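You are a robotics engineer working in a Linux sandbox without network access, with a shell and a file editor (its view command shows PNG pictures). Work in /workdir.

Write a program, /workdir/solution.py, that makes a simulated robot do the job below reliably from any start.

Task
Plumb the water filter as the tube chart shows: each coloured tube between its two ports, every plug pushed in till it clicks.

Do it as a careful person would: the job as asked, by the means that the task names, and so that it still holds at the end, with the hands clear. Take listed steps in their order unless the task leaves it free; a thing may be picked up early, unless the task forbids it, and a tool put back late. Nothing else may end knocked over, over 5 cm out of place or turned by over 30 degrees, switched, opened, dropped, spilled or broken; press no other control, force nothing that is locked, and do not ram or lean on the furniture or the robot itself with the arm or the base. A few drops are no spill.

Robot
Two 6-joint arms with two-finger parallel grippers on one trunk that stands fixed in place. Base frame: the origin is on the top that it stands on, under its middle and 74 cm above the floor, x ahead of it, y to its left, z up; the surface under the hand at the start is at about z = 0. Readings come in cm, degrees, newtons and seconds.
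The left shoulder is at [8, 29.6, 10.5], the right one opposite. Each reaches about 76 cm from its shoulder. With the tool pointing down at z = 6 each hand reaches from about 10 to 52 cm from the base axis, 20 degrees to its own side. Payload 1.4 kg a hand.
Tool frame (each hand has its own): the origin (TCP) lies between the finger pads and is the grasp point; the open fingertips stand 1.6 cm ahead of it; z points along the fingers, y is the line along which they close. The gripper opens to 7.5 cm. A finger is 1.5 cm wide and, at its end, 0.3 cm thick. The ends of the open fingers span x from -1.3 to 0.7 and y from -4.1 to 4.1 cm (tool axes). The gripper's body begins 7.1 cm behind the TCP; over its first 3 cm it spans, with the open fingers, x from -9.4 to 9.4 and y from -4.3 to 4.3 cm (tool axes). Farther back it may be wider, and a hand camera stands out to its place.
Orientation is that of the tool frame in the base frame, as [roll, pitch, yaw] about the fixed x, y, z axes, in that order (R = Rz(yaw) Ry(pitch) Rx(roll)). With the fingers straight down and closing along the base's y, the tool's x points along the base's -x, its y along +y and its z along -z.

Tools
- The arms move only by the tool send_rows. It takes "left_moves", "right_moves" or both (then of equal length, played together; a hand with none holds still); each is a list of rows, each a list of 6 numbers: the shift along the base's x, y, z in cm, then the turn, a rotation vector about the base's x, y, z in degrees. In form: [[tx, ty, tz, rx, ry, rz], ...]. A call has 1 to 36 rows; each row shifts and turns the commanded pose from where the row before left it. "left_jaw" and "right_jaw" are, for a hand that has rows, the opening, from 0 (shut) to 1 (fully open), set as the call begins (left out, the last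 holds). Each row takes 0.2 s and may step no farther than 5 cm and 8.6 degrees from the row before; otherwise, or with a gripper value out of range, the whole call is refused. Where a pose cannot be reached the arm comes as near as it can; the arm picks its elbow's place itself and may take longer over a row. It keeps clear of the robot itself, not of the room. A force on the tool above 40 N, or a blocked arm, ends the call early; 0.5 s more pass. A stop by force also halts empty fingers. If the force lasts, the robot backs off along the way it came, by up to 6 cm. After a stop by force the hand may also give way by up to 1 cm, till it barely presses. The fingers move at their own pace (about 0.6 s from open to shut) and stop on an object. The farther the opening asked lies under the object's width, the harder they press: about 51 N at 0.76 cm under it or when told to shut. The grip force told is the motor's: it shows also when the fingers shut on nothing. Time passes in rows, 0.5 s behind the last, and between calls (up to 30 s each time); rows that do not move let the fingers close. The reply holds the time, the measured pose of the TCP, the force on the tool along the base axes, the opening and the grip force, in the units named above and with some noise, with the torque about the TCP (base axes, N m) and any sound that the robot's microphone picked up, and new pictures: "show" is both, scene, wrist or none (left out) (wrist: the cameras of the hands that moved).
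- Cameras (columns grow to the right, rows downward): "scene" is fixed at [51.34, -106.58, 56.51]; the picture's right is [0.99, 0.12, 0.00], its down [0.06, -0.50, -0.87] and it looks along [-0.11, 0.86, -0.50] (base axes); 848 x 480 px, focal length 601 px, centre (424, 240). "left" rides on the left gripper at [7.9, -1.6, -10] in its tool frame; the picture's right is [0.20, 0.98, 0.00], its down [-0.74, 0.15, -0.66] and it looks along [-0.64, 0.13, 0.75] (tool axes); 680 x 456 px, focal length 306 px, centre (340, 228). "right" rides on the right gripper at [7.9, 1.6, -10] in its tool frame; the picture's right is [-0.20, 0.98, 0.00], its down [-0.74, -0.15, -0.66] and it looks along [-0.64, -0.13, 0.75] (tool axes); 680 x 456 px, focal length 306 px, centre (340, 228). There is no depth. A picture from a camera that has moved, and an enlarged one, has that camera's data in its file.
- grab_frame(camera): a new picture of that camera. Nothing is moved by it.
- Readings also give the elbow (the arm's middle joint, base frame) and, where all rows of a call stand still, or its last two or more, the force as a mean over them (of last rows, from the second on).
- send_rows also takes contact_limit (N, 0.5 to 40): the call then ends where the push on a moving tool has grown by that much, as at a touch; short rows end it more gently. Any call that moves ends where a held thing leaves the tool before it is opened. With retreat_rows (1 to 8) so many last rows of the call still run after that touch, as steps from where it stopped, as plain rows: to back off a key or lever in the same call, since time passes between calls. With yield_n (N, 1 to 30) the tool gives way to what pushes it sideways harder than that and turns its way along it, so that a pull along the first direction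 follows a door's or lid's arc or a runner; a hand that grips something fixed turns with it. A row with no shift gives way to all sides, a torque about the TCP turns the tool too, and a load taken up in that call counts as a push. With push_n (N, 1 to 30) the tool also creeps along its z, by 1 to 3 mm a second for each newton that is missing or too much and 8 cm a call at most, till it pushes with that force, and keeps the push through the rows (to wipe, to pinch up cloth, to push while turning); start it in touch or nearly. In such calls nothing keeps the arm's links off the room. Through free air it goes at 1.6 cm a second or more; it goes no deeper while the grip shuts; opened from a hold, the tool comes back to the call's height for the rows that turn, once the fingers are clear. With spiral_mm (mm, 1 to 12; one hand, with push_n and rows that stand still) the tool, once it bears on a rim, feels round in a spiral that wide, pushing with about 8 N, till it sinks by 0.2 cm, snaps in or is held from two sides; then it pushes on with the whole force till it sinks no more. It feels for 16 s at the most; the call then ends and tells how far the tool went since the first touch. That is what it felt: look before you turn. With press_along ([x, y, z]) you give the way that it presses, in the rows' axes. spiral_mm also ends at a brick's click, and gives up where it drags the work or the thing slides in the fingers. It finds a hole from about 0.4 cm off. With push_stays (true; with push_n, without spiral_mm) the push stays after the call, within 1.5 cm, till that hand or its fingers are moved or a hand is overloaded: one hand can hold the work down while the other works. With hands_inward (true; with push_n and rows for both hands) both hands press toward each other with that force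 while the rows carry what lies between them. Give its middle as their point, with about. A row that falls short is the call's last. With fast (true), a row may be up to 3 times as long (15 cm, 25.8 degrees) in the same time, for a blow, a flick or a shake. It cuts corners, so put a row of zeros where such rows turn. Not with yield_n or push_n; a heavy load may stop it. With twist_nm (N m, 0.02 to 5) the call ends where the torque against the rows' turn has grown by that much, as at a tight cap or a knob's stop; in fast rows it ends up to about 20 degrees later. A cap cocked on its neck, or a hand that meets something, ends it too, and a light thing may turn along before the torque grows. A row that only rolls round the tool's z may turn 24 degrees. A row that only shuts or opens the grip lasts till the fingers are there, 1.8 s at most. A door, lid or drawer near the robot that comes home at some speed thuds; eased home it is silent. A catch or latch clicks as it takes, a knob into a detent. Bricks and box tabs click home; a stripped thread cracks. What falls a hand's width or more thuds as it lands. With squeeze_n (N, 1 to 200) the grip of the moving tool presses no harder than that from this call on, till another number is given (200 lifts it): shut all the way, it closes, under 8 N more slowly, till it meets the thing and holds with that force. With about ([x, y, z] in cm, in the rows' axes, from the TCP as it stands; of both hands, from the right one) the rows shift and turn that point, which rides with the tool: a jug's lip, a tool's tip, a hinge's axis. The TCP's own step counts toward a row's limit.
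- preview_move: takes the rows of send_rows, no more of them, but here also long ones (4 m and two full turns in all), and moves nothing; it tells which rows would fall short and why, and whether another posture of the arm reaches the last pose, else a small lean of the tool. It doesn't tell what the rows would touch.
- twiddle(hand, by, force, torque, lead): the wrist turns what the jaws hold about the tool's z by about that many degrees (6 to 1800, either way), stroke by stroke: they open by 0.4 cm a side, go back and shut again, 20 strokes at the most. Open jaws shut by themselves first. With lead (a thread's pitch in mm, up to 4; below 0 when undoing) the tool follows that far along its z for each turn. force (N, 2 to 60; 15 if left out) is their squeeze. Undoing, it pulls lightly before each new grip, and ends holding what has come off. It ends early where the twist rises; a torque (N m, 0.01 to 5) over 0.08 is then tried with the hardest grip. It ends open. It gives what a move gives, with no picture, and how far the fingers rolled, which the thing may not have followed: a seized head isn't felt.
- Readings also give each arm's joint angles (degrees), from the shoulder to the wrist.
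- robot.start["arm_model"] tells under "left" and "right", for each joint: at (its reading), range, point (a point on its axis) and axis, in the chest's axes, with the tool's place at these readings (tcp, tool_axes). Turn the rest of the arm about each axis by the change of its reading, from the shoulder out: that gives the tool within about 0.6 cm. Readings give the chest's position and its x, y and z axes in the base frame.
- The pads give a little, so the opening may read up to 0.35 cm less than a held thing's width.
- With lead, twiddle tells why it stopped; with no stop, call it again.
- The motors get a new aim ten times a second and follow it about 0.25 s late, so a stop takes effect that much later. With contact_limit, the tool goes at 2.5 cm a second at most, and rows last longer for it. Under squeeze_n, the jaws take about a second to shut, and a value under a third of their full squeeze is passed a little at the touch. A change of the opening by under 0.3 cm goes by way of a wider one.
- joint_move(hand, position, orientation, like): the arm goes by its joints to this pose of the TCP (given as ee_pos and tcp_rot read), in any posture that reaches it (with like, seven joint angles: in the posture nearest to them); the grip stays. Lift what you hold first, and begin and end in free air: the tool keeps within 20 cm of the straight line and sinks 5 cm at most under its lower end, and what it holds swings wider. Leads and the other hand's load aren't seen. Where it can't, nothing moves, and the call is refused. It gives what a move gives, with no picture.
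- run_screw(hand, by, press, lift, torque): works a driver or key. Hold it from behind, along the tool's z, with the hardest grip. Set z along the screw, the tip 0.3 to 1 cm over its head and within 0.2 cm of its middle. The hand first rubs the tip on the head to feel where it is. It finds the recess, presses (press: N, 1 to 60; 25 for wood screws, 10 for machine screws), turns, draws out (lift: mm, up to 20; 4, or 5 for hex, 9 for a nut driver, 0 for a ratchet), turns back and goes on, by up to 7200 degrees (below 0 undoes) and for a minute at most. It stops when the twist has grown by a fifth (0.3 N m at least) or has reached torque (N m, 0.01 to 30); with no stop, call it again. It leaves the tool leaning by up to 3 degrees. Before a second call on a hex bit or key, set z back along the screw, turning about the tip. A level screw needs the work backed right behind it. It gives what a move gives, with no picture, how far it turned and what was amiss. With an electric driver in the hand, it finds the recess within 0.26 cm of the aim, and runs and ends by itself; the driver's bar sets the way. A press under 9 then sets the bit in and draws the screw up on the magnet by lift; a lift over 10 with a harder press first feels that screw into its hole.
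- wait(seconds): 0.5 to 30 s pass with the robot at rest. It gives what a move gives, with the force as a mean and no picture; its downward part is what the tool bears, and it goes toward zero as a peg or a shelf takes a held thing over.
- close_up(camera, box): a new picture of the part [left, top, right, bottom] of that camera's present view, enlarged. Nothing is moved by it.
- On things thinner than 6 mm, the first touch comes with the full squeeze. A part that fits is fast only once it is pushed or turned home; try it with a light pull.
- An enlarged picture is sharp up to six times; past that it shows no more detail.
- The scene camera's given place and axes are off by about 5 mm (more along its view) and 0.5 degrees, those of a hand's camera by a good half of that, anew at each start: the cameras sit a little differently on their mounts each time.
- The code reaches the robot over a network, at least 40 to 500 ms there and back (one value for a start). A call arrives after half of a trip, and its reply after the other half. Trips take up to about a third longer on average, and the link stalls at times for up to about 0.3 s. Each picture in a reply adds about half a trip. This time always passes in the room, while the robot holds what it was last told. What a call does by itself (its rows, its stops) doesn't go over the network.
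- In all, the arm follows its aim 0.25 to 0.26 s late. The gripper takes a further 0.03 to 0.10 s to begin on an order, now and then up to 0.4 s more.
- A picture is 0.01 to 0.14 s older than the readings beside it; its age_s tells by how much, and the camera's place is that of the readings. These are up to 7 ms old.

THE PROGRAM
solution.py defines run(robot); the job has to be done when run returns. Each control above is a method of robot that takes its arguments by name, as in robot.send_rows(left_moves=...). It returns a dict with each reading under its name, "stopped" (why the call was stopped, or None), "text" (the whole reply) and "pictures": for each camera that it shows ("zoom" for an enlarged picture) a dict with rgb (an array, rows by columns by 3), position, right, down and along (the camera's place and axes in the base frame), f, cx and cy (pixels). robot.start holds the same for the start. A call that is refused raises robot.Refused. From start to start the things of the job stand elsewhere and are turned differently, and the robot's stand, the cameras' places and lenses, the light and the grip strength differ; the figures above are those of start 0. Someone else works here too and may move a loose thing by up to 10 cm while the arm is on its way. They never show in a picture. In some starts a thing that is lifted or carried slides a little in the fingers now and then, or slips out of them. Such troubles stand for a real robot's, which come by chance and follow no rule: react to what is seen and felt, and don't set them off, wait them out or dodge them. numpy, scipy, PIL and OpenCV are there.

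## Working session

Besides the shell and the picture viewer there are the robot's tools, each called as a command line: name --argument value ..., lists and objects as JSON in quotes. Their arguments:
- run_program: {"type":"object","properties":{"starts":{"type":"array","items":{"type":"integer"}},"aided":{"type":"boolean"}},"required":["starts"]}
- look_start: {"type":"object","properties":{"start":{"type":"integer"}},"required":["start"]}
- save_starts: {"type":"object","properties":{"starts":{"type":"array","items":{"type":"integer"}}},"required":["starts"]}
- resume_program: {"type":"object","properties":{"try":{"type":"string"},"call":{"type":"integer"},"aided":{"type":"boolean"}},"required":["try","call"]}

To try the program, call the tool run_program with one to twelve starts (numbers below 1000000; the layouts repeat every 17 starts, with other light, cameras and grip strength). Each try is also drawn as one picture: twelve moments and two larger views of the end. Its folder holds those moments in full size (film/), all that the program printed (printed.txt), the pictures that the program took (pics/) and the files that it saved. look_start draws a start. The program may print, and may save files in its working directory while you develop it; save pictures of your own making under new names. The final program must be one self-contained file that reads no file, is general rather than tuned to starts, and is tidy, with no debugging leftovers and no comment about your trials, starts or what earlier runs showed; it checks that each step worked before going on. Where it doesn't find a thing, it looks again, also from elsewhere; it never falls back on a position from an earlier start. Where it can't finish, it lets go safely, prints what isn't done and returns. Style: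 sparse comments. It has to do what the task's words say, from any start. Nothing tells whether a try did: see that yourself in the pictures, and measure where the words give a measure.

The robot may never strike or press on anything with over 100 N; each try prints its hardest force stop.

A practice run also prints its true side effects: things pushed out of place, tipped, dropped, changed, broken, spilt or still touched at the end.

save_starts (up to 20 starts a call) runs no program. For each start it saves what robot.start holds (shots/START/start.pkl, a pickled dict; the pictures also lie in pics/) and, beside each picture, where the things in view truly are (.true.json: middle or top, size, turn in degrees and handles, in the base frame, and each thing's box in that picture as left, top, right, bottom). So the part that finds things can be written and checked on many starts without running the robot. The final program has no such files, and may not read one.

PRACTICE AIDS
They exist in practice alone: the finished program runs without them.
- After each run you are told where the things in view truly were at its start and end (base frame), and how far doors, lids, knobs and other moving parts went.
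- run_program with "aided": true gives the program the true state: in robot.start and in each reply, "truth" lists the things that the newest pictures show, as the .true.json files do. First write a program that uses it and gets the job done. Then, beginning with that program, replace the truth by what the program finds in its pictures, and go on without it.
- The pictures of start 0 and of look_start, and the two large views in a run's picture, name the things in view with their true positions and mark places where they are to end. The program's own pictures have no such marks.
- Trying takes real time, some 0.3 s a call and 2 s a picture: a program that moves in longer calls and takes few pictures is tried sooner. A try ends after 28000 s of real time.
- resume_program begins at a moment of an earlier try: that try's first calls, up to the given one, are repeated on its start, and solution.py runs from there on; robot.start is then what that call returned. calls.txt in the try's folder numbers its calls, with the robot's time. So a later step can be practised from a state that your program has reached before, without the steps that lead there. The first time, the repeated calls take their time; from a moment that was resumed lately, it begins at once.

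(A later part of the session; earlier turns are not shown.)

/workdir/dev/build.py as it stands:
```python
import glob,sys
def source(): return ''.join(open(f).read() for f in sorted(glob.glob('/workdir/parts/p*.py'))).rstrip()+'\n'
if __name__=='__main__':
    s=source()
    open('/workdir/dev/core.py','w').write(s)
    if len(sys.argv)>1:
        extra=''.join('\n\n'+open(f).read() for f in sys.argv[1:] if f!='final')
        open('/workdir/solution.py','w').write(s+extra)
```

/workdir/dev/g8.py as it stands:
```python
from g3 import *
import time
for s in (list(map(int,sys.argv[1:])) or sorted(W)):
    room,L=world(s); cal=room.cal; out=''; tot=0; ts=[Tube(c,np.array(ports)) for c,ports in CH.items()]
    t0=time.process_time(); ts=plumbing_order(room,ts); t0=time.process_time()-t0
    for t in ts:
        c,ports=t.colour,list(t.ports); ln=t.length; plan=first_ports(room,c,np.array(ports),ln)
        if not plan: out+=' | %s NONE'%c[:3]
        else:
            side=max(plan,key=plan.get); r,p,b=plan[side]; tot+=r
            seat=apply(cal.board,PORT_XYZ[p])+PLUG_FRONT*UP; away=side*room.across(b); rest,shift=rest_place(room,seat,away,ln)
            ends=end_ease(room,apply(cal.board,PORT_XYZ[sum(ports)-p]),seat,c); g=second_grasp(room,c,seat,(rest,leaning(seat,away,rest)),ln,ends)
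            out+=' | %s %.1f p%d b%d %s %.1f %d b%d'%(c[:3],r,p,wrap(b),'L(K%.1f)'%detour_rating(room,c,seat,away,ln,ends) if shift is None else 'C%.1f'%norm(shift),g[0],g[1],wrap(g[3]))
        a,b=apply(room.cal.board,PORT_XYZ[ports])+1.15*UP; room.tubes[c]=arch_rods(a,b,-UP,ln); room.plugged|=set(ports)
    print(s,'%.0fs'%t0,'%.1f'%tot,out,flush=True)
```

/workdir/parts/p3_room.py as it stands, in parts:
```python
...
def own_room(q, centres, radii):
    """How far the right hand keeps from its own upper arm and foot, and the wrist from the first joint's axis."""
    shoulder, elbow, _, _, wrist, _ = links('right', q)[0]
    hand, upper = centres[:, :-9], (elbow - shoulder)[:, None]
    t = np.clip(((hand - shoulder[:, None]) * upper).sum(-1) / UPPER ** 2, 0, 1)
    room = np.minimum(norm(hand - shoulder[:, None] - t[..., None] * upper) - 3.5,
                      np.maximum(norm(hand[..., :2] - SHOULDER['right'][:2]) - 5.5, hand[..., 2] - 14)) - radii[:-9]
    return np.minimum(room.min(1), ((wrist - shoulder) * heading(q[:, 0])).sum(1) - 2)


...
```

```bash
cd /workdir/dev; export OMP_NUM_THREADS=1 OPENBLAS_NUM_THREADS=1; W=190 ./sg.sh 036_start98 44 56 2>&1 | head -40; sed -i 's/hand\[\.\.\., 2\] - 14))/hand[..., 2] - 16))/' ../parts/p3_room.py; grep -n "2\] - 16" ../parts/p3_room.py; python3 build.py; python3 g8.py > /tmp/g8_after.txt 2>&1; diff <(cut -d' ' -f1,3- /tmp/g8_before.txt) <(cut -d' ' -f1,3- /tmp/g8_after.txt)
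```

```text
46 == step black []
48 > take (black ([21.32 -32.77 0.75] [-0.95 -0.3 0. ] 0.81) 90.00 0.00 0.00 
50 confirm ([21.32 -32.92 0.75] [-0.95 -0.3 0. ] [0.73]) from ([21.32 -32.77 0.75] [-0.95 -0.3 0. ]) 
51 ! ["right hand out of reach, approached as far as the arm can: row 3 (row 3: the arm would meet the robot's body; short by 1.2 cm and 0.0 degrees)"] F [8.5, -2.2, 8.2] at [19.65, -33.15, 
52 < grip (0.00) = 0.00 
52 x take the fingers missed its plug
54 == step black []
56 > take (black ([23.95 -39.8 0.75] [-0.87 -0.5 0. ] 0.59) -95.00 0.00 0.00 
34:                      np.maximum(norm(hand[..., :2] - SHOULDER['right'][:2]) - 5.5, hand[..., 2] - 16)) - radii[:-9]
1c1
< 0 13.2  | blu 2.4 p6 b-80 L(K0.9) 1.6 -40 b-90 | bla 2.7 p4 b150 C0.2 1.8 -45 b160 | gre 2.8 p8 b170 C0.5 1.8 -40 b160 | yel 2.1 p9 b-180 C0.1 1.1 -30 b170 | ora 1.1 p10 b-170 C0.5 0.3 -20 b-180 | red 2.0 p11 b-170 C0.5 1.7 -40 b-130
---
> 0 13.2  | blu 2.4 p6 b-80 L(K0.9) 1.6 -40 b-90 | bla 2.7 p4 b150 C0.2 1.8 -45 b160 | gre 2.8 p8 b170 C0.5 1.8 -40 b160 | yel 2.1 p9 b-180 C0.1 1.1 -30 b160 | ora 1.1 p10 b-170 C0.5 0.3 -20 b-180 | red 2.0 p11 b-170 C0.5 1.7 -40 b-130
3c3
< 2 15.5  | red 3.0 p11 b0 C0.1 2.0 -35 b-110 | ora 3.1 p1 b0 C0.1 2.1 -40 b-10 | yel 2.7 p2 b-10 C0.5 2.0 -40 b-20 | gre 2.4 p8 b-30 C1.6 1.6 -45 b-30 | bla 2.2 p7 b-40 L(K-1.2) 1.2 -45 b-40 | blu 2.1 p6 b-70 L(K0.4) 1.3 -40 b-50
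---
> 2 15.5  | red 3.0 p11 b0 C0.1 2.0 -35 b-110 | ora 3.1 p1 b0 C0.1 2.1 -40 b-10 | yel 2.7 p2 b-10 C0.5 2.0 -40 b-20 | gre 2.4 p8 b-30 C1.6 1.6 -45 b-30 | bla 2.2 p7 b-40 L(K-1.3) 1.2 -45 b-40 | blu 2.1 p6 b-70 L(K0.4) 1.3 -40 b-50
```

```bash
cd /workdir/dev; cat plan.json; python3 build.py wrap.py; tail -3 ../solution.py
```

```text
{}
            if d[0] == 'view': d[2].__class__ = type('V', (), {}); 
        pickle.dump(dict(data=[(d[0], d[1], vars(d[2]), *d[3:]) if d[0] == 'view' else d for d in DATA], rows=R.keep, white=JOB.white, values=JOB.cal.values), open('data.pkl', 'wb'))
        import resource; print('time %.0f calls %d cpu %.0f real %.0f mem %d' % (R.t, R.n, time.process_time(), time.time() - T0, resource.getrusage(0).ru_maxrss / 1000))
```

run_program --starts '[131,132,133,134,135,136,137,138,139,140,142,143]' --aided true

```text
start 131: the program ran to its end; ended at 973 s after 421 calls; force stops 0; side effects: none; picture: runs/037_start131/film.png
truly, at the start (base frame, cm): red tube middle [38.8, -61.3, 0.4]; red tube plug middle [35.1, -52.9, 0.8], turned 11.0 degrees; red tube plug middle [39.4, -52.2, 0.8], turned -171.0 degrees; orange tube middle [44.9, 11.9, 0.4]; orange tube plug middle [46.3, 1.9, 0.8], turned -168.0 degrees; orange tube plug middle [51.1, 3.9, 0.8], turned 34.0 degrees; yellow tube middle [13.8, -53.3, 0.4]; yellow tube plug middle [17.7, -44.0, 0.8], turned 168.0 degrees; green tube middle [20.3, 8.1, 0.4]; green tube plug middle [19.3, -2.1, 0.8], turned -176.0 degrees; green tube plug middle [24.5, -1.3, 0.8], turned 15.0 degrees; blue tube middle [32.7, 4.4, 0.5]; blue tube plug middle [32.5, -2.9, 0.8], turned -164.0 degrees; blue tube plug middle [37.4, -1.1, 0.8], turned 24.0 degrees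; black tube middle [50.6, -62.3, 0.6]; black tube plug middle [51.0, -52.4, 0.8], turned -57.0 degrees
truly, at the end (base frame, cm): red tube middle [39.5, -13.6, 15.3]; red tube plug middle [45.9, -17.4, 6.9], turned 79.0 degrees; red tube plug middle [32.8, -10.4, 6.9], turned 83.0 degrees; orange tube middle [37.5, -20.3, 15.8]; orange tube plug middle [29.1, -16.9, 6.9], turned -102.0 degrees; orange tube plug middle [45.7, -24.4, 6.9], turned -102.0 degrees; yellow tube middle [37.2, -27.4, 15.7]; yellow tube plug middle [45.4, -31.4, 6.9], turned 71.0 degrees; yellow tube plug middle [28.8, -23.8, 6.9], turned 77.0 degrees; green tube middle [37.0, -34.8, 15.8]; green tube plug middle [28.5, -30.8, 6.9], turned -123.0 degrees; green tube plug middle [45.1, -39.4, 6.9], turned -121.0 degrees; blue tube middle [30.8, -43.0, 13.7]; blue tube plug middle [28.1, -40.7, 6.9], turned -154.0 degrees; blue tube plug middle [32.9, -45.6, 6.9], turned -151.0 degrees; black tube middle [36.5, -41.7, 15.8]
All tubes are plugged in.
time 973 calls 421 cpu 77 real 1950 mem 227

start 132: the program ran to its end; ended at 928 s after 475 calls; force stops 0; side effects: none; picture: runs/037_start132/film.png
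truly, at the start (base frame, cm): red tube middle [63.1, -38.7, 0.4]; red tube plug middle [54.7, -34.6, 0.8], turned 52.0 degrees; red tube plug middle [58.3, -30.8, 0.8], turned -137.0 degrees; orange tube middle [18.4, 19.4, 0.4]; orange tube plug middle [23.5, 10.7, 0.8], turned -145.0 degrees; orange tube plug middle [27.1, 14.4, 0.8], turned 56.0 degrees; yellow tube middle [47.0, -40.4, 0.4]; yellow tube plug middle [36.9, -41.6, 0.8], turned 87.0 degrees; yellow tube plug middle [37.7, -36.4, 0.8], turned -102.0 degrees; green tube middle [-2.3, -7.0, 0.4]; green tube plug middle [5.9, -13.1, 0.8], turned -117.0 degrees; green tube plug middle [7.8, -8.3, 0.8], turned 74.0 degrees; blue tube middle [12.0, 11.4, 0.5]; blue tube plug middle [14.4, 4.5, 0.8], turned -143.0 degrees; blue tube plug middle [18.4, 7.9, 0.8], turned 44.0 degrees; black tube middle [71.5, -30.5, 0.4]
truly, at the end (base frame, cm): red tube middle [31.8, -1.6, 15.2]; red tube plug middle [24.5, -3.7, 6.9], turned -11.0 degrees; red tube plug middle [38.6, 1.2, 6.9], turned -29.0 degrees; orange tube middle [35.4, -7.6, 15.7]; orange tube plug middle [43.5, -3.8, 6.9], turned 145.0 degrees; orange tube plug middle [26.7, -10.8, 6.9], turned 154.0 degrees; yellow tube middle [40.3, -12.6, 15.7]; yellow tube plug middle [31.6, -15.8, 6.9], turned -26.0 degrees; yellow tube plug middle [48.5, -8.7, 6.9], turned -36.0 degrees; green tube middle [45.6, -17.9, 15.8]; green tube plug middle [54.2, -14.4, 6.9], turned 135.0 degrees; green tube plug middle [36.6, -20.7, 6.9], turned 145.0 degrees; blue tube middle [47.0, -27.4, 13.7]; blue tube plug middle [43.6, -27.7, 6.9], turned -113.0 degrees; blue tube plug middle [50.4, -27.5, 6.9], turned -112.0 degrees; black tube middle [50.0, -22.3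, 15.8]
All tubes are plugged in.
time 928 calls 475 cpu 68 real 1935 mem 229

start 133: the program ran to its end; ended at 939 s after 463 calls; force stops 0; side effects: none; picture: runs/037_start133/film.png
truly, at the start (base frame, cm): red tube middle [36.3, -66.6, 0.4]; red tube plug middle [33.5, -57.7, 0.8], turned 6.0 degrees; red tube plug middle [38.7, -57.6, 0.8], turned 177.0 degrees; orange tube middle [51.8, 9.5, 0.4]; orange tube plug middle [46.6, 0.9, 0.8], turned 154.0 degrees; orange tube plug middle [51.6, -0.5, 0.8], turned -5.0 degrees; yellow tube middle [22.5, -64.1, 0.4]; yellow tube plug middle [17.3, -55.5, 0.8], turned 21.0 degrees; yellow tube plug middle [22.4, -54.0, 0.8], turned -169.0 degrees; green tube middle [21.2, 12.3, 0.4]; green tube plug middle [22.6, 2.2, 0.8], turned -163.0 degrees; green tube plug middle [27.4, 4.2, 0.8], turned 29.0 degrees; blue tube middle [37.2, 7.3, 0.5]; blue tube plug middle [37.4, 0.0, 0.8], turned -162.0 degrees; blue tube plug middle [42.2, 2.0, 0.8], turned 26.0 degrees; black tube middle [44.7, -67.0, 0.4]
truly, at the end (base frame, cm): red tube middle [35.8, -12.6, 15.3]; red tube plug middle [42.1, -16.8, 6.9], turned 96.0 degrees; red tube plug middle [29.5, -8.8, 6.9], turned 111.0 degrees; orange tube middle [33.4, -19.1, 15.7]; orange tube plug middle [25.3, -15.0, 6.9], turned -98.0 degrees; yellow tube middle [32.5, -26.2, 15.7]; yellow tube plug middle [40.5, -30.7, 6.9], turned 65.0 degrees; yellow tube plug middle [24.5, -21.9, 6.9], turned 92.0 degrees; green tube middle [31.8, -33.6, 15.8]; green tube plug middle [23.8, -28.9, 6.9], turned -109.0 degrees; green tube plug middle [39.7, -38.7, 6.9], turned -124.0 degrees; blue tube middle [25.0, -41.2, 13.7]; blue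 tube plug middle [22.6, -38.7, 6.9], turned -157.0 degrees; blue tube plug middle [27.0, -43.9, 6.9], turned -165.0 degrees; black tube middle [31.3, -39.7, 15.8]; black tube plug middle [38.9, -45.2, 6.9], turned 46.0 degrees
orange tube: the fingers missed its plug
All tubes are plugged in.
time 939 calls 463 cpu 87 real 1974 mem 229

start 134: the program ran to its end; ended at 1308 s after 630 calls; force stops 0; side effects: none; picture: runs/037_start134/film.png
truly, at the start (base frame, cm): red tube middle [36.7, -67.0, 0.4]; red tube plug middle [33.5, -58.3, 0.8], turned 8.0 degrees; red tube plug middle [38.7, -57.9, 0.8], turned 179.0 degrees; orange tube middle [53.9, 9.9, 0.4]; orange tube plug middle [50.4, 0.5, 0.8], turned 164.0 degrees; orange tube plug middle [55.5, -0.1, 0.8], turned 5.0 degrees; yellow tube middle [13.3, -51.9, 0.4]; yellow tube plug middle [15.5, -42.0, 0.8], turned -23.0 degrees; yellow tube plug middle [20.1, -44.5, 0.8], turned 148.0 degrees; green tube middle [19.4, 8.4, 0.4]; green tube plug middle [19.7, -1.9, 0.8], turned -169.0 degrees; green tube plug middle [24.7, -0.4, 0.8], turned 23.0 degrees; black tube middle [49.9, -66.3, 0.4]; black tube plug middle [49.9, -56.1, 0.8], turned -10.0 degrees; black tube plug middle [55.0, -57.4, 0.8], turned 161.0 degrees; water filter unit middle [38.3, -29.0, 3.0], turned -89.0 degrees
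truly, at the end (base frame, cm): red tube middle [38.5, -14.2, 15.3]; red tube plug middle [45.3, -17.3, 6.9], turned 83.0 degrees; red tube plug middle [31.6, -11.5, 6.9], turned 103.0 degrees; orange tube middle [37.2, -21.0, 15.8]; orange tube plug middle [28.5, -18.3, 6.9], turned -97.0 degrees; orange tube plug middle [45.7, -24.3, 6.9], turned -107.0 degrees; yellow tube middle [37.9, -27.7, 15.8]; yellow tube plug middle [46.1, -31.3, 6.9], turned 62.0 degrees; yellow tube plug middle [28.9, -25.3, 7.0], turned 66.0 degrees; green tube middle [38.0, -35.5, 15.8]; green tube plug middle [29.3, -32.3, 6.9], turned -122.0 degrees; green tube plug middle [46.6, -39.3, 6.9], turned -126.0 degrees; blue tube middle [32.6, -44.2, 13.7]; blue tube plug middle [29.8, -42.1, 6.9], turned -155.0 degrees; blue tube plug middle [35.0, -46.5, 6.9], turned -146.0 degrees; black tube middle [38.5, -41.7, 15.8]
red tube: its plug did not go in
yellow tube: the hand was stopped
yellow tube: it hangs out of reach
yellow tube: the hand was stopped
All tubes are plugged in.
time 1308 calls 630 cpu 116 real 2550 mem 235

start 135: the program ran to its end; ended at 1538 s after 756 calls; force stops 0; side effects: none; picture: runs/037_start135/film.png
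truly, at the start (base frame, cm): red tube middle [34.3, -63.3, 0.4]; red tube plug middle [35.6, -54.0, 0.8], turned -20.0 degrees; red tube plug middle [40.3, -56.2, 0.8], turned 152.0 degrees; orange tube middle [46.9, 10.8, 0.4]; orange tube plug middle [46.3, 0.8, 0.8], turned -179.0 degrees; orange tube plug middle [51.4, 1.8, 0.8], turned 22.0 degrees; yellow tube middle [21.7, -65.0, 0.4]; yellow tube plug middle [17.2, -55.9, 0.8], turned 16.0 degrees; yellow tube plug middle [22.3, -54.9, 0.8], turned -173.0 degrees; green tube middle [27.0, 13.0, 0.4]; green tube plug middle [23.5, 3.4, 0.8], turned 169.0 degrees; green tube plug middle [28.6, 3.0, 0.8], turned 1.0 degrees; blue tube middle [40.7, 7.2, 0.5]; blue tube plug middle [37.1, 0.8, 0.8], turned 168.0 degrees; blue tube plug middle [42.3, 0.1, 0.8], turned -4.0 degrees; black tube middle [50.4, -66.2, 0.4]
truly, at the end (base frame, cm): red tube middle [32.6, -14.8, 15.3]; red tube plug middle [38.6, -19.3, 6.9], turned 73.0 degrees; red tube plug middle [26.4, -10.7, 6.9], turned 80.0 degrees; orange tube middle [29.9, -21.2, 15.8]; orange tube plug middle [22.0, -16.7, 6.9], turned -111.0 degrees; orange tube plug middle [37.5, -26.2, 6.9], turned -114.0 degrees; yellow tube middle [28.8, -28.0, 15.8]; yellow tube plug middle [36.4, -33.1, 6.9], turned 68.0 degrees; yellow tube plug middle [20.9, -23.6, 6.9], turned 58.0 degrees; green tube middle [27.3, -35.7, 15.7]; green tube plug middle [35.2, -41.0, 6.9], turned 46.0 degrees; green tube plug middle [19.8, -30.5, 6.9], turned 70.0 degrees; blue tube middle [20.5, -42.9, 13.7]; blue tube plug middle [18.2, -40.3, 6.9], turned -172.0 degrees; blue tube plug middle [22.3, -45.7, 6.9], turned -169.0 degrees; black tube middle [26.6, -41.8,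 15.8]
green tube: it slipped from the fingers
green tube: a plug has come out
green tube: a plug has come out
green tube: it lies out of reach
green tube: the hand was stopped
green tube: the fingers missed its plug
green tube: the fingers missed its plug
All tubes are plugged in.
time 1538 calls 756 cpu 136 real 3223 mem 233

start 136: the program ran to its end; ended at 955 s after 435 calls; force stops 0; side effects: none; picture: runs/037_start136/film.png
truly, at the start (base frame, cm): red tube middle [57.6, -50.6, 0.4]; red tube plug middle [50.1, -45.1, 0.8], turned 41.0 degrees; red tube plug middle [54.3, -41.9, 0.8], turned -147.0 degrees; orange tube middle [17.2, 17.8, 0.4]; orange tube plug middle [20.6, 8.3, 0.8], turned -156.0 degrees; orange tube plug middle [24.8, 11.3, 0.8], turned 46.0 degrees; yellow tube middle [48.8, -55.0, 0.4]; yellow tube plug middle [40.8, -48.8, 0.8], turned 42.0 degrees; yellow tube plug middle [44.9, -45.7, 0.8], turned -147.0 degrees; green tube middle [-7.3, -6.5, 0.4]; green tube plug middle [-1.0, -14.5, 0.8], turned -133.0 degrees; green tube plug middle [2.1, -10.4, 0.8], turned 59.0 degrees; blue tube middle [8.1, 1.9, 0.5]; blue tube plug middle [12.5, -4.0, 0.8], turned -127.0 degrees; blue tube plug middle [15.3, 0.4, 0.8], turned 61.0 degrees; black tube middle [70.3, -37.0, 0.4]
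truly, at the end (base frame, cm): red tube middle [20.8, -13.8, 15.2]; red tube plug middle [13.5, -15.7, 6.9], turned -31.0 degrees; red tube plug middle [27.8, -11.3, 6.9], turned -37.0 degrees; orange tube middle [24.2, -19.8, 15.7]; orange tube plug middle [32.6, -16.4, 6.9], turned 151.0 degrees; orange tube plug middle [15.5, -22.9, 6.9], turned 142.0 degrees; yellow tube middle [28.9, -24.9, 15.7]; yellow tube plug middle [20.3, -28.0, 6.9], turned -60.0 degrees; yellow tube plug middle [37.4, -21.5, 6.9], turned -47.0 degrees; green tube middle [34.1, -30.4, 15.8]; green tube plug middle [42.8, -27.3, 6.9], turned 123.0 degrees; green tube plug middle [25.1, -33.1, 6.9], turned 112.0 degrees; blue tube middle [35.3, -40.5, 13.7]; blue tube plug middle [38.7, -40.3, 6.9], turned 113.0 degrees; blue tube plug middle [31.9, -40.3, 6.9], turned 111.0 degrees; black tube middle [38.5, -35.2, 15.8]
All tubes are plugged in.
time 955 calls 435 cpu 81 real 1940 mem 227

start 137: the program ran to its end; ended at 947 s after 429 calls; force stops 0; side effects: none; picture: runs/037_start137/film.png
truly, at the start (base frame, cm): red tube middle [36.5, -65.4, 0.4]; red tube plug middle [36.1, -56.1, 0.8], turned -10.0 degrees; red tube plug middle [41.2, -57.4, 0.8], turned 162.0 degrees; orange tube middle [49.8, 8.9, 0.4]; orange tube plug middle [53.9, -0.3, 0.8], turned 20.0 degrees; yellow tube middle [14.9, -55.6, 0.4]; yellow tube plug middle [12.7, -45.7, 0.8], turned 2.0 degrees; yellow tube plug middle [17.9, -46.0, 0.8], turned 173.0 degrees; blue tube middle [37.5, 10.2, 0.5]; blue tube plug middle [33.7, 4.0, 0.8], turned 166.0 degrees; black tube middle [47.5, -66.6, 0.4]; black tube plug middle [47.6, -56.3, 0.8], turned -11.0 degrees; black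 tube plug middle [52.6, -57.7, 0.8], turned 160.0 degrees; water filter unit middle [37.0, -27.5, 3.0], turned -99.0 degrees
truly, at the end (base frame, cm): red tube middle [41.0, -13.5, 15.3]; red tube plug middle [47.1, -18.0, 6.9], turned 79.0 degrees; red tube plug middle [34.9, -9.4, 6.9], turned 94.0 degrees; orange tube middle [38.2, -19.9, 15.8]; orange tube plug middle [30.4, -15.3, 6.9], turned -101.0 degrees; orange tube plug middle [45.9, -24.9, 6.9], turned -113.0 degrees; yellow tube middle [37.2, -26.8, 15.7]; yellow tube plug middle [44.8, -31.8, 6.9], turned 62.0 degrees; yellow tube plug middle [29.3, -22.3, 6.9], turned 69.0 degrees; green tube middle [36.0, -34.1, 15.8]; green tube plug middle [28.1, -29.2, 6.9], turned -129.0 degrees; green tube plug middle [43.5, -39.7, 6.9], turned -129.0 degrees; blue tube middle [28.8, -41.5, 13.7]; blue tube plug middle [26.5, -38.9, 6.9], turned -154.0 degrees; blue tube plug middle [30.7, -44.3, 6.9], turned -149.0 degrees; black tube middle [35.1, -40.4, 15.8]
All tubes are plugged in.
time 946 calls 429 cpu 74 real 1922 mem 229

start 138: the program ran to its end; ended at 979 s after 457 calls; force stops 0; side effects: none; picture: runs/037_start138/film.png
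truly, at the start (base frame, cm): red tube middle [38.3, -61.5, 0.4]; red tube plug middle [33.8, -53.3, 0.8], turned 16.0 degrees; red tube plug middle [38.9, -52.2, 0.8], turned -172.0 degrees; orange tube middle [46.1, 9.3, 0.4]; orange tube plug middle [44.4, -0.7, 0.8], turned 175.0 degrees; orange tube plug middle [49.5, -0.2, 0.8], turned 16.0 degrees; yellow tube middle [18.7, -61.7, 0.4]; yellow tube plug middle [15.3, -52.2, 0.8], turned 10.0 degrees; yellow tube plug middle [20.4, -51.7, 0.8], turned -179.0 degrees; green tube middle [21.2, 10.5, 0.4]; green tube plug middle [17.5, 0.9, 0.8], turned 168.0 degrees; green tube plug middle [22.7, 0.4, 0.8], turned 0.0 degrees; blue tube middle [34.9, 6.3, 0.5]; blue tube plug middle [32.6, -0.7, 0.8], turned 178.0 degrees; blue tube plug middle [37.8, -0.4, 0.8], turned 6.0 degrees; black tube middle [53.3, -59.7, 0.4]
truly, at the end (base frame, cm): red tube middle [36.6, -12.0, 15.3]; red tube plug middle [43.0, -15.9, 6.9], turned 88.0 degrees; red tube plug middle [30.1, -8.5, 6.9], turned 100.0 degrees; orange tube middle [34.4, -18.7, 15.8]; orange tube plug middle [26.2, -14.9, 6.9], turned -92.0 degrees; orange tube plug middle [42.6, -22.9, 6.9], turned -103.0 degrees; yellow tube middle [34.0, -25.6, 15.7]; yellow tube plug middle [42.1, -29.9, 6.9], turned 67.0 degrees; yellow tube plug middle [25.7, -21.9, 6.9], turned 74.0 degrees; green tube middle [33.6, -33.1, 15.8]; green tube plug middle [25.3, -28.8, 6.9], turned -120.0 degrees; green tube plug middle [41.6, -37.9, 6.9], turned -123.0 degrees; blue tube middle [27.0, -41.1, 13.7]; blue tube plug middle [24.6, -38.7, 6.9], turned -156.0 degrees; blue tube plug middle [29.2, -43.7, 6.9], turned -162.0 degrees; black tube middle [33.3, -39.3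, 15.8]
orange tube: the hand was stopped
All tubes are plugged in.
time 979 calls 457 cpu 81 real 2021 mem 231

start 139: the program ran to its end; ended at 980 s after 458 calls; force stops 0; side effects: none; picture: runs/037_start139/film.png
truly, at the start (base frame, cm): red tube middle [65.0, -42.4, 0.4]; red tube plug middle [57.7, -36.6, 0.8], turned 39.0 degrees; red tube plug middle [61.9, -33.6, 0.8], turned -149.0 degrees; orange tube middle [24.5, 25.5, 0.4]; orange tube plug middle [26.4, 15.6, 0.8], turned -165.0 degrees; orange tube plug middle [31.0, 17.9, 0.8], turned 37.0 degrees; yellow tube middle [55.7, -52.8, 0.4]; yellow tube plug middle [48.7, -45.5, 0.8], turned 33.0 degrees; yellow tube plug middle [53.3, -43.0, 0.8], turned -156.0 degrees; green tube middle [6.7, 6.1, 0.4]; green tube plug middle [9.6, -3.8, 0.8], turned -154.0 degrees; green tube plug middle [14.0, -1.1, 0.8], turned 37.0 degrees; blue tube middle [16.1, 10.8, 0.5]; blue tube plug middle [19.8, 4.5, 0.8], turned -133.0 degrees; blue tube plug middle [23.0, 8.6, 0.8], turned 55.0 degrees; black tube middle [75.1, -32.0, 0.4]
truly, at the end (base frame, cm): red tube middle [28.4, -5.8, 15.2]; red tube plug middle [20.9, -7.5, 6.9], turned -3.0 degrees; red tube plug middle [35.4, -3.6, 6.9], turned -31.0 degrees; orange tube middle [31.6, -12.2, 15.7]; orange tube plug middle [40.0, -8.8, 6.9], turned 142.0 degrees; orange tube plug middle [22.7, -14.8, 6.9], turned 157.0 degrees; yellow tube middle [36.2, -17.3, 15.7]; yellow tube plug middle [27.3, -20.0, 6.9], turned -40.0 degrees; yellow tube plug middle [44.6, -14.1, 6.9], turned -40.0 degrees; green tube middle [41.1, -23.0, 15.8]; green tube plug middle [49.9, -20.1, 6.9], turned 130.0 degrees; green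 tube plug middle [32.0, -25.3, 6.9], turned 135.0 degrees; blue tube middle [42.0, -32.6, 13.7]; blue tube plug middle [38.5, -32.7, 6.9], turned -118.0 degrees; blue tube plug middle [45.3, -32.9, 6.9], turned -111.0 degrees; black tube middle [45.3, -27.8, 15.8]
All tubes are plugged in.
time 980 calls 458 cpu 78 real 1944 mem 228

start 140: the program ran to its end; ended at 883 s after 432 calls; force stops 0; side effects: none; picture: runs/037_start140/film.png
truly, at the start (base frame, cm): red tube middle [37.4, -65.8, 0.4]; red tube plug middle [33.8, -57.2, 0.8], turned 10.0 degrees; red tube plug middle [39.0, -56.6, 0.8], turned -178.0 degrees; orange tube middle [47.0, 11.6, 0.4]; orange tube plug middle [46.1, 1.6, 0.8], turned 180.0 degrees; orange tube plug middle [51.2, 2.5, 0.8], turned 21.0 degrees; yellow tube middle [19.6, -54.6, 0.4]; yellow tube plug middle [15.1, -45.6, 0.8], turned 16.0 degrees; yellow tube plug middle [20.2, -44.5, 0.8], turned -173.0 degrees; green tube middle [16.1, 5.1, 0.4]; green tube plug middle [15.9, -5.1, 0.8], turned -171.0 degrees; green tube plug middle [21.0, -3.8, 0.8], turned 20.0 degrees; blue tube middle [34.2, 8.2, 0.5]; blue tube plug middle [33.8, 0.9, 0.8], turned -167.0 degrees; blue tube plug middle [38.8, 2.5, 0.8], turned 21.0 degrees; black tube middle [49.6, -66.0, 0.4]
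truly, at the end (base frame, cm): red tube middle [40.1, -12.4, 15.3]; red tube plug middle [46.8, -15.8, 6.9], turned 82.0 degrees; red tube plug middle [33.3, -9.6, 6.9], turned 87.0 degrees; orange tube middle [38.5, -19.2, 15.8]; orange tube plug middle [29.9, -16.3, 6.9], turned -99.0 degrees; orange tube plug middle [47.0, -22.8, 6.9], turned -99.0 degrees; yellow tube middle [38.8, -26.2, 15.7]; yellow tube plug middle [47.1, -29.8, 6.9], turned 71.0 degrees; yellow tube plug middle [30.1, -23.3, 6.9], turned 63.0 degrees; green tube middle [38.9, -33.7, 15.8]; green tube plug middle [30.3, -30.3, 6.9], turned -119.0 degrees; green tube plug middle [47.3, -37.8, 6.9], turned -114.0 degrees; blue tube middle [33.2, -42.3, 13.7]; blue tube plug middle [30.5, -40.2, 6.9], turned -148.0 degrees; blue tube plug middle [35.6, -44.7, 6.9], turned -146.0 degrees; black tube middle [39.2, -40.0, 15.8]
All tubes are plugged in.
time 882 calls 432 cpu 75 real 1848 mem 227

start 142: the program ran to its end; ended at 1007 s after 481 calls; force stops 0; side effects: none; picture: runs/037_start142/film.png
truly, at the start (base frame, cm): red tube middle [63.7, -44.1, 0.4]; red tube plug middle [57.8, -36.9, 0.8], turned 27.0 degrees; red tube plug middle [62.5, -34.9, 0.8], turned -161.0 degrees; orange tube middle [19.0, 16.0, 0.4]; orange tube plug middle [27.2, 10.1, 0.8], turned -122.0 degrees; orange tube plug middle [29.0, 14.9, 0.8], turned 80.0 degrees; yellow tube middle [57.5, -49.3, 0.4]; yellow tube plug middle [49.5, -43.2, 0.8], turned 42.0 degrees; yellow tube plug middle [53.6, -40.0, 0.8], turned -147.0 degrees; green tube middle [9.6, 2.0, 0.6]; green tube plug middle [9.4, -8.1, 0.7], turned 165.0 degrees; blue tube middle [13.3, 2.4, 0.8];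 blue tube plug middle [20.0, -0.7, 0.8], turned 60.0 degrees; blue tube plug middle [20.2, 4.7, 0.8], turned 90.0 degrees; black tube middle [74.6, -31.2, 0.4]; black tube plug middle [67.7, -23.6, 0.8], turned 32.0 degrees
truly, at the end (base frame, cm): red tube middle [32.0, -2.0, 15.2]; red tube plug middle [24.8, -4.5, 6.9], turned -9.0 degrees; red tube plug middle [38.7, 1.0, 6.9], turned -22.0 degrees; orange tube middle [35.9, -8.0, 15.7]; orange tube plug middle [43.9, -3.7, 6.9], turned 152.0 degrees; orange tube plug middle [27.4, -11.6, 6.9], turned 167.0 degrees; yellow tube middle [41.1, -12.7, 15.7]; yellow tube plug middle [32.6, -16.3, 6.9], turned -21.0 degrees; yellow tube plug middle [49.1, -8.4, 6.9], turned -32.0 degrees; green tube middle [46.6, -17.6, 15.8]; green tube plug middle [55.0, -13.8, 6.9], turned 137.0 degrees; green tube plug middle [37.8, -21.0, 6.9], turned 130.0 degrees; blue tube middle [48.5, -27.1, 13.7]; blue tube plug middle [45.1, -27.6, 6.9], turned -115.0 degrees; blue tube plug middle [51.8, -27.1, 6.9], turned -109.0 degrees; black tube middle [51.1, -21.3, 15.8]
All tubes are plugged in.
time 1006 calls 481 cpu 68 real 2008 mem 229

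start 143: the program ran to its end; ended at 936 s after 480 calls; force stops 0; side effects: none; picture: runs/037_start143/film.png
truly, at the start (base frame, cm): red tube middle [66.7, -41.0, 0.4]; red tube plug middle [58.7, -36.1, 0.8], turned 46.0 degrees; red tube plug middle [62.6, -32.6, 0.8], turned -142.0 degrees; orange tube middle [21.3, 21.0, 0.4]; orange tube plug middle [27.0, 12.6, 0.8], turned -141.0 degrees; orange tube plug middle [30.4, 16.5, 0.8], turned 60.0 degrees; yellow tube middle [61.2, -48.3, 0.4]; yellow tube plug middle [51.6, -45.1, 0.8], turned 61.0 degrees; yellow tube plug middle [54.5, -40.7, 0.8], turned -128.0 degrees; green tube middle [4.8, 9.8, 0.4]; green tube plug middle [12.7, 3.4, 0.8], turned 43.0 degrees; blue tube middle [15.0, 10.3, 0.5]; blue tube plug middle [19.7, 4.7, 0.8], turned -124.0 degrees; blue tube plug middle [22.3, 9.3, 0.8], turned 64.0 degrees; black tube middle [75.0, -34.0, 0.4]; black tube plug middle [67.7, -26.8, 0.8], turned 36.0 degrees
truly, at the end (base frame, cm): red tube middle [25.6, -7.8, 15.2]; red tube plug middle [18.6, -10.9, 6.9], turned 9.0 degrees; red tube plug middle [32.0, -4.3, 6.9], turned -19.0 degrees; orange tube middle [29.9, -13.4, 15.7]; orange tube plug middle [37.5, -8.6, 6.9], turned 150.0 degrees; orange tube plug middle [21.7, -17.7, 6.9], turned 162.0 degrees; yellow tube middle [35.4, -17.7, 15.7]; yellow tube plug middle [27.2, -22.0, 6.9], turned -37.0 degrees; yellow tube plug middle [43.1, -12.8, 6.9], turned -39.0 degrees; green tube middle [41.3, -22.2, 15.8]; green tube plug middle [49.4, -17.7, 6.9], turned 128.0 degrees; blue tube middle [44.0, -31.6, 13.7]; black tube middle [75.0, -34.0, 0.4]; tube chart middle [58.5, 5.0, 13.3], turned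 -43.0 degrees
black tube: the arm fell short
black tube: the hand was stopped
black tube: it lies out of reach
black tube: the fingers missed its plug
black tube: its plug is not where it was
black tube: the arm fell short
black tube: it lies out of reach
black tube: the arm fell short
black tube: the arm fell short
aborted
time 936 calls 480 cpu 107 real 1766 mem 228
```

```bash
cd /workdir/dev; cat sg.sh; grep -n "abort" wrap.py; grep -n "== step" ../runs/037_start143/log.txt | cut -c1-80
```

```text
#!/bin/bash
# sg.sh RUN from to : very condensed log
awk -v a=${2:-0} -v b=${3:-9999} '$1>=a && $1<=b' /workdir/runs/$1*/log.txt | grep -E '== step| x |raised_plugs|hanging_plug|other_plug|> land|held_plug|confirm|second_grasp|> seat|> stand|> raise|> take |grip \(0|!|sight_hole' | grep -vE "x (take_hanging|raise_plug|push_home|find_raised)" | uniq | sed -E 's/np.int64//g; s/np.float64//g; s/\[ +/[/g; s/ +/ /g; s/ = None//; s/from \(\[.*\]\) \[/| [/; s/the force on the tool changed.*\[\]/limit/; s/\[[0-9.]+s\]//; s/ cpu.*//; s/ y-?[0-9]+ t/t/g; s/^ ?([0-9]+) [0-9]+ /\1 /; s/> raise_plug.*/> raise_plug/; s/\(\(\[[^)]*\)\)\)$//' | cut -c1-${W:-170}
133:    except Abort: print('aborted')
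25:  16   31  == step blue [] cpu 25 real 131
43:  29   85  == step blue [] cpu 28 real 185
67:  49  120  == step blue [np.int64(6)] cpu 29 real 241
91:  73  159  == step black [] cpu 31 real 305
106:  79  175  == step black [] cpu 33 real 320
147: 101  216  == step black [] cpu 39 real 375
172: 112  238  == step black [] cpu 45 real 410
209: 133  274  == step black [] cpu 50 real 453
237: 147  306  == step black [] cpu 57 real 488
276: 167  347  == step green [] cpu 64 real 543
294: 181  377  == step green [] cpu 67 real 589
326: 210  428  == step green [np.int64(8)] cpu 69 real 686
350: 232  464  == step yellow [] cpu 71 real 758
368: 248  498  == step yellow [] cpu 74 real 815
385: 261  528  == step yellow [] cpu 75 real 873
415: 287  573  == step yellow [np.int64(9)] cpu 77 real 979
439: 308  607  == step orange [] cpu 79 real 1062
457: 323  637  == step orange [] cpu 82 real 1105
487: 345  678  == step orange [np.int64(10)] cpu 84 real 1213
511: 368  715  == step red [] cpu 86 real 1309
529: 382  751  == step red [] cpu 89 real 1373
546: 397  781  == step red [] cpu 90 real 1441
576: 424  831  == step red [np.int64(11)] cpu 92 real 1571
605: 449  872  == step black [] cpu 95 real 1669
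620: 454  889  == step black [] cpu 97 real 1693
646: 467  909  == step black [] cpu 101 real 1726
675: 480  936  == step black [] cpu 107 real 1766
```

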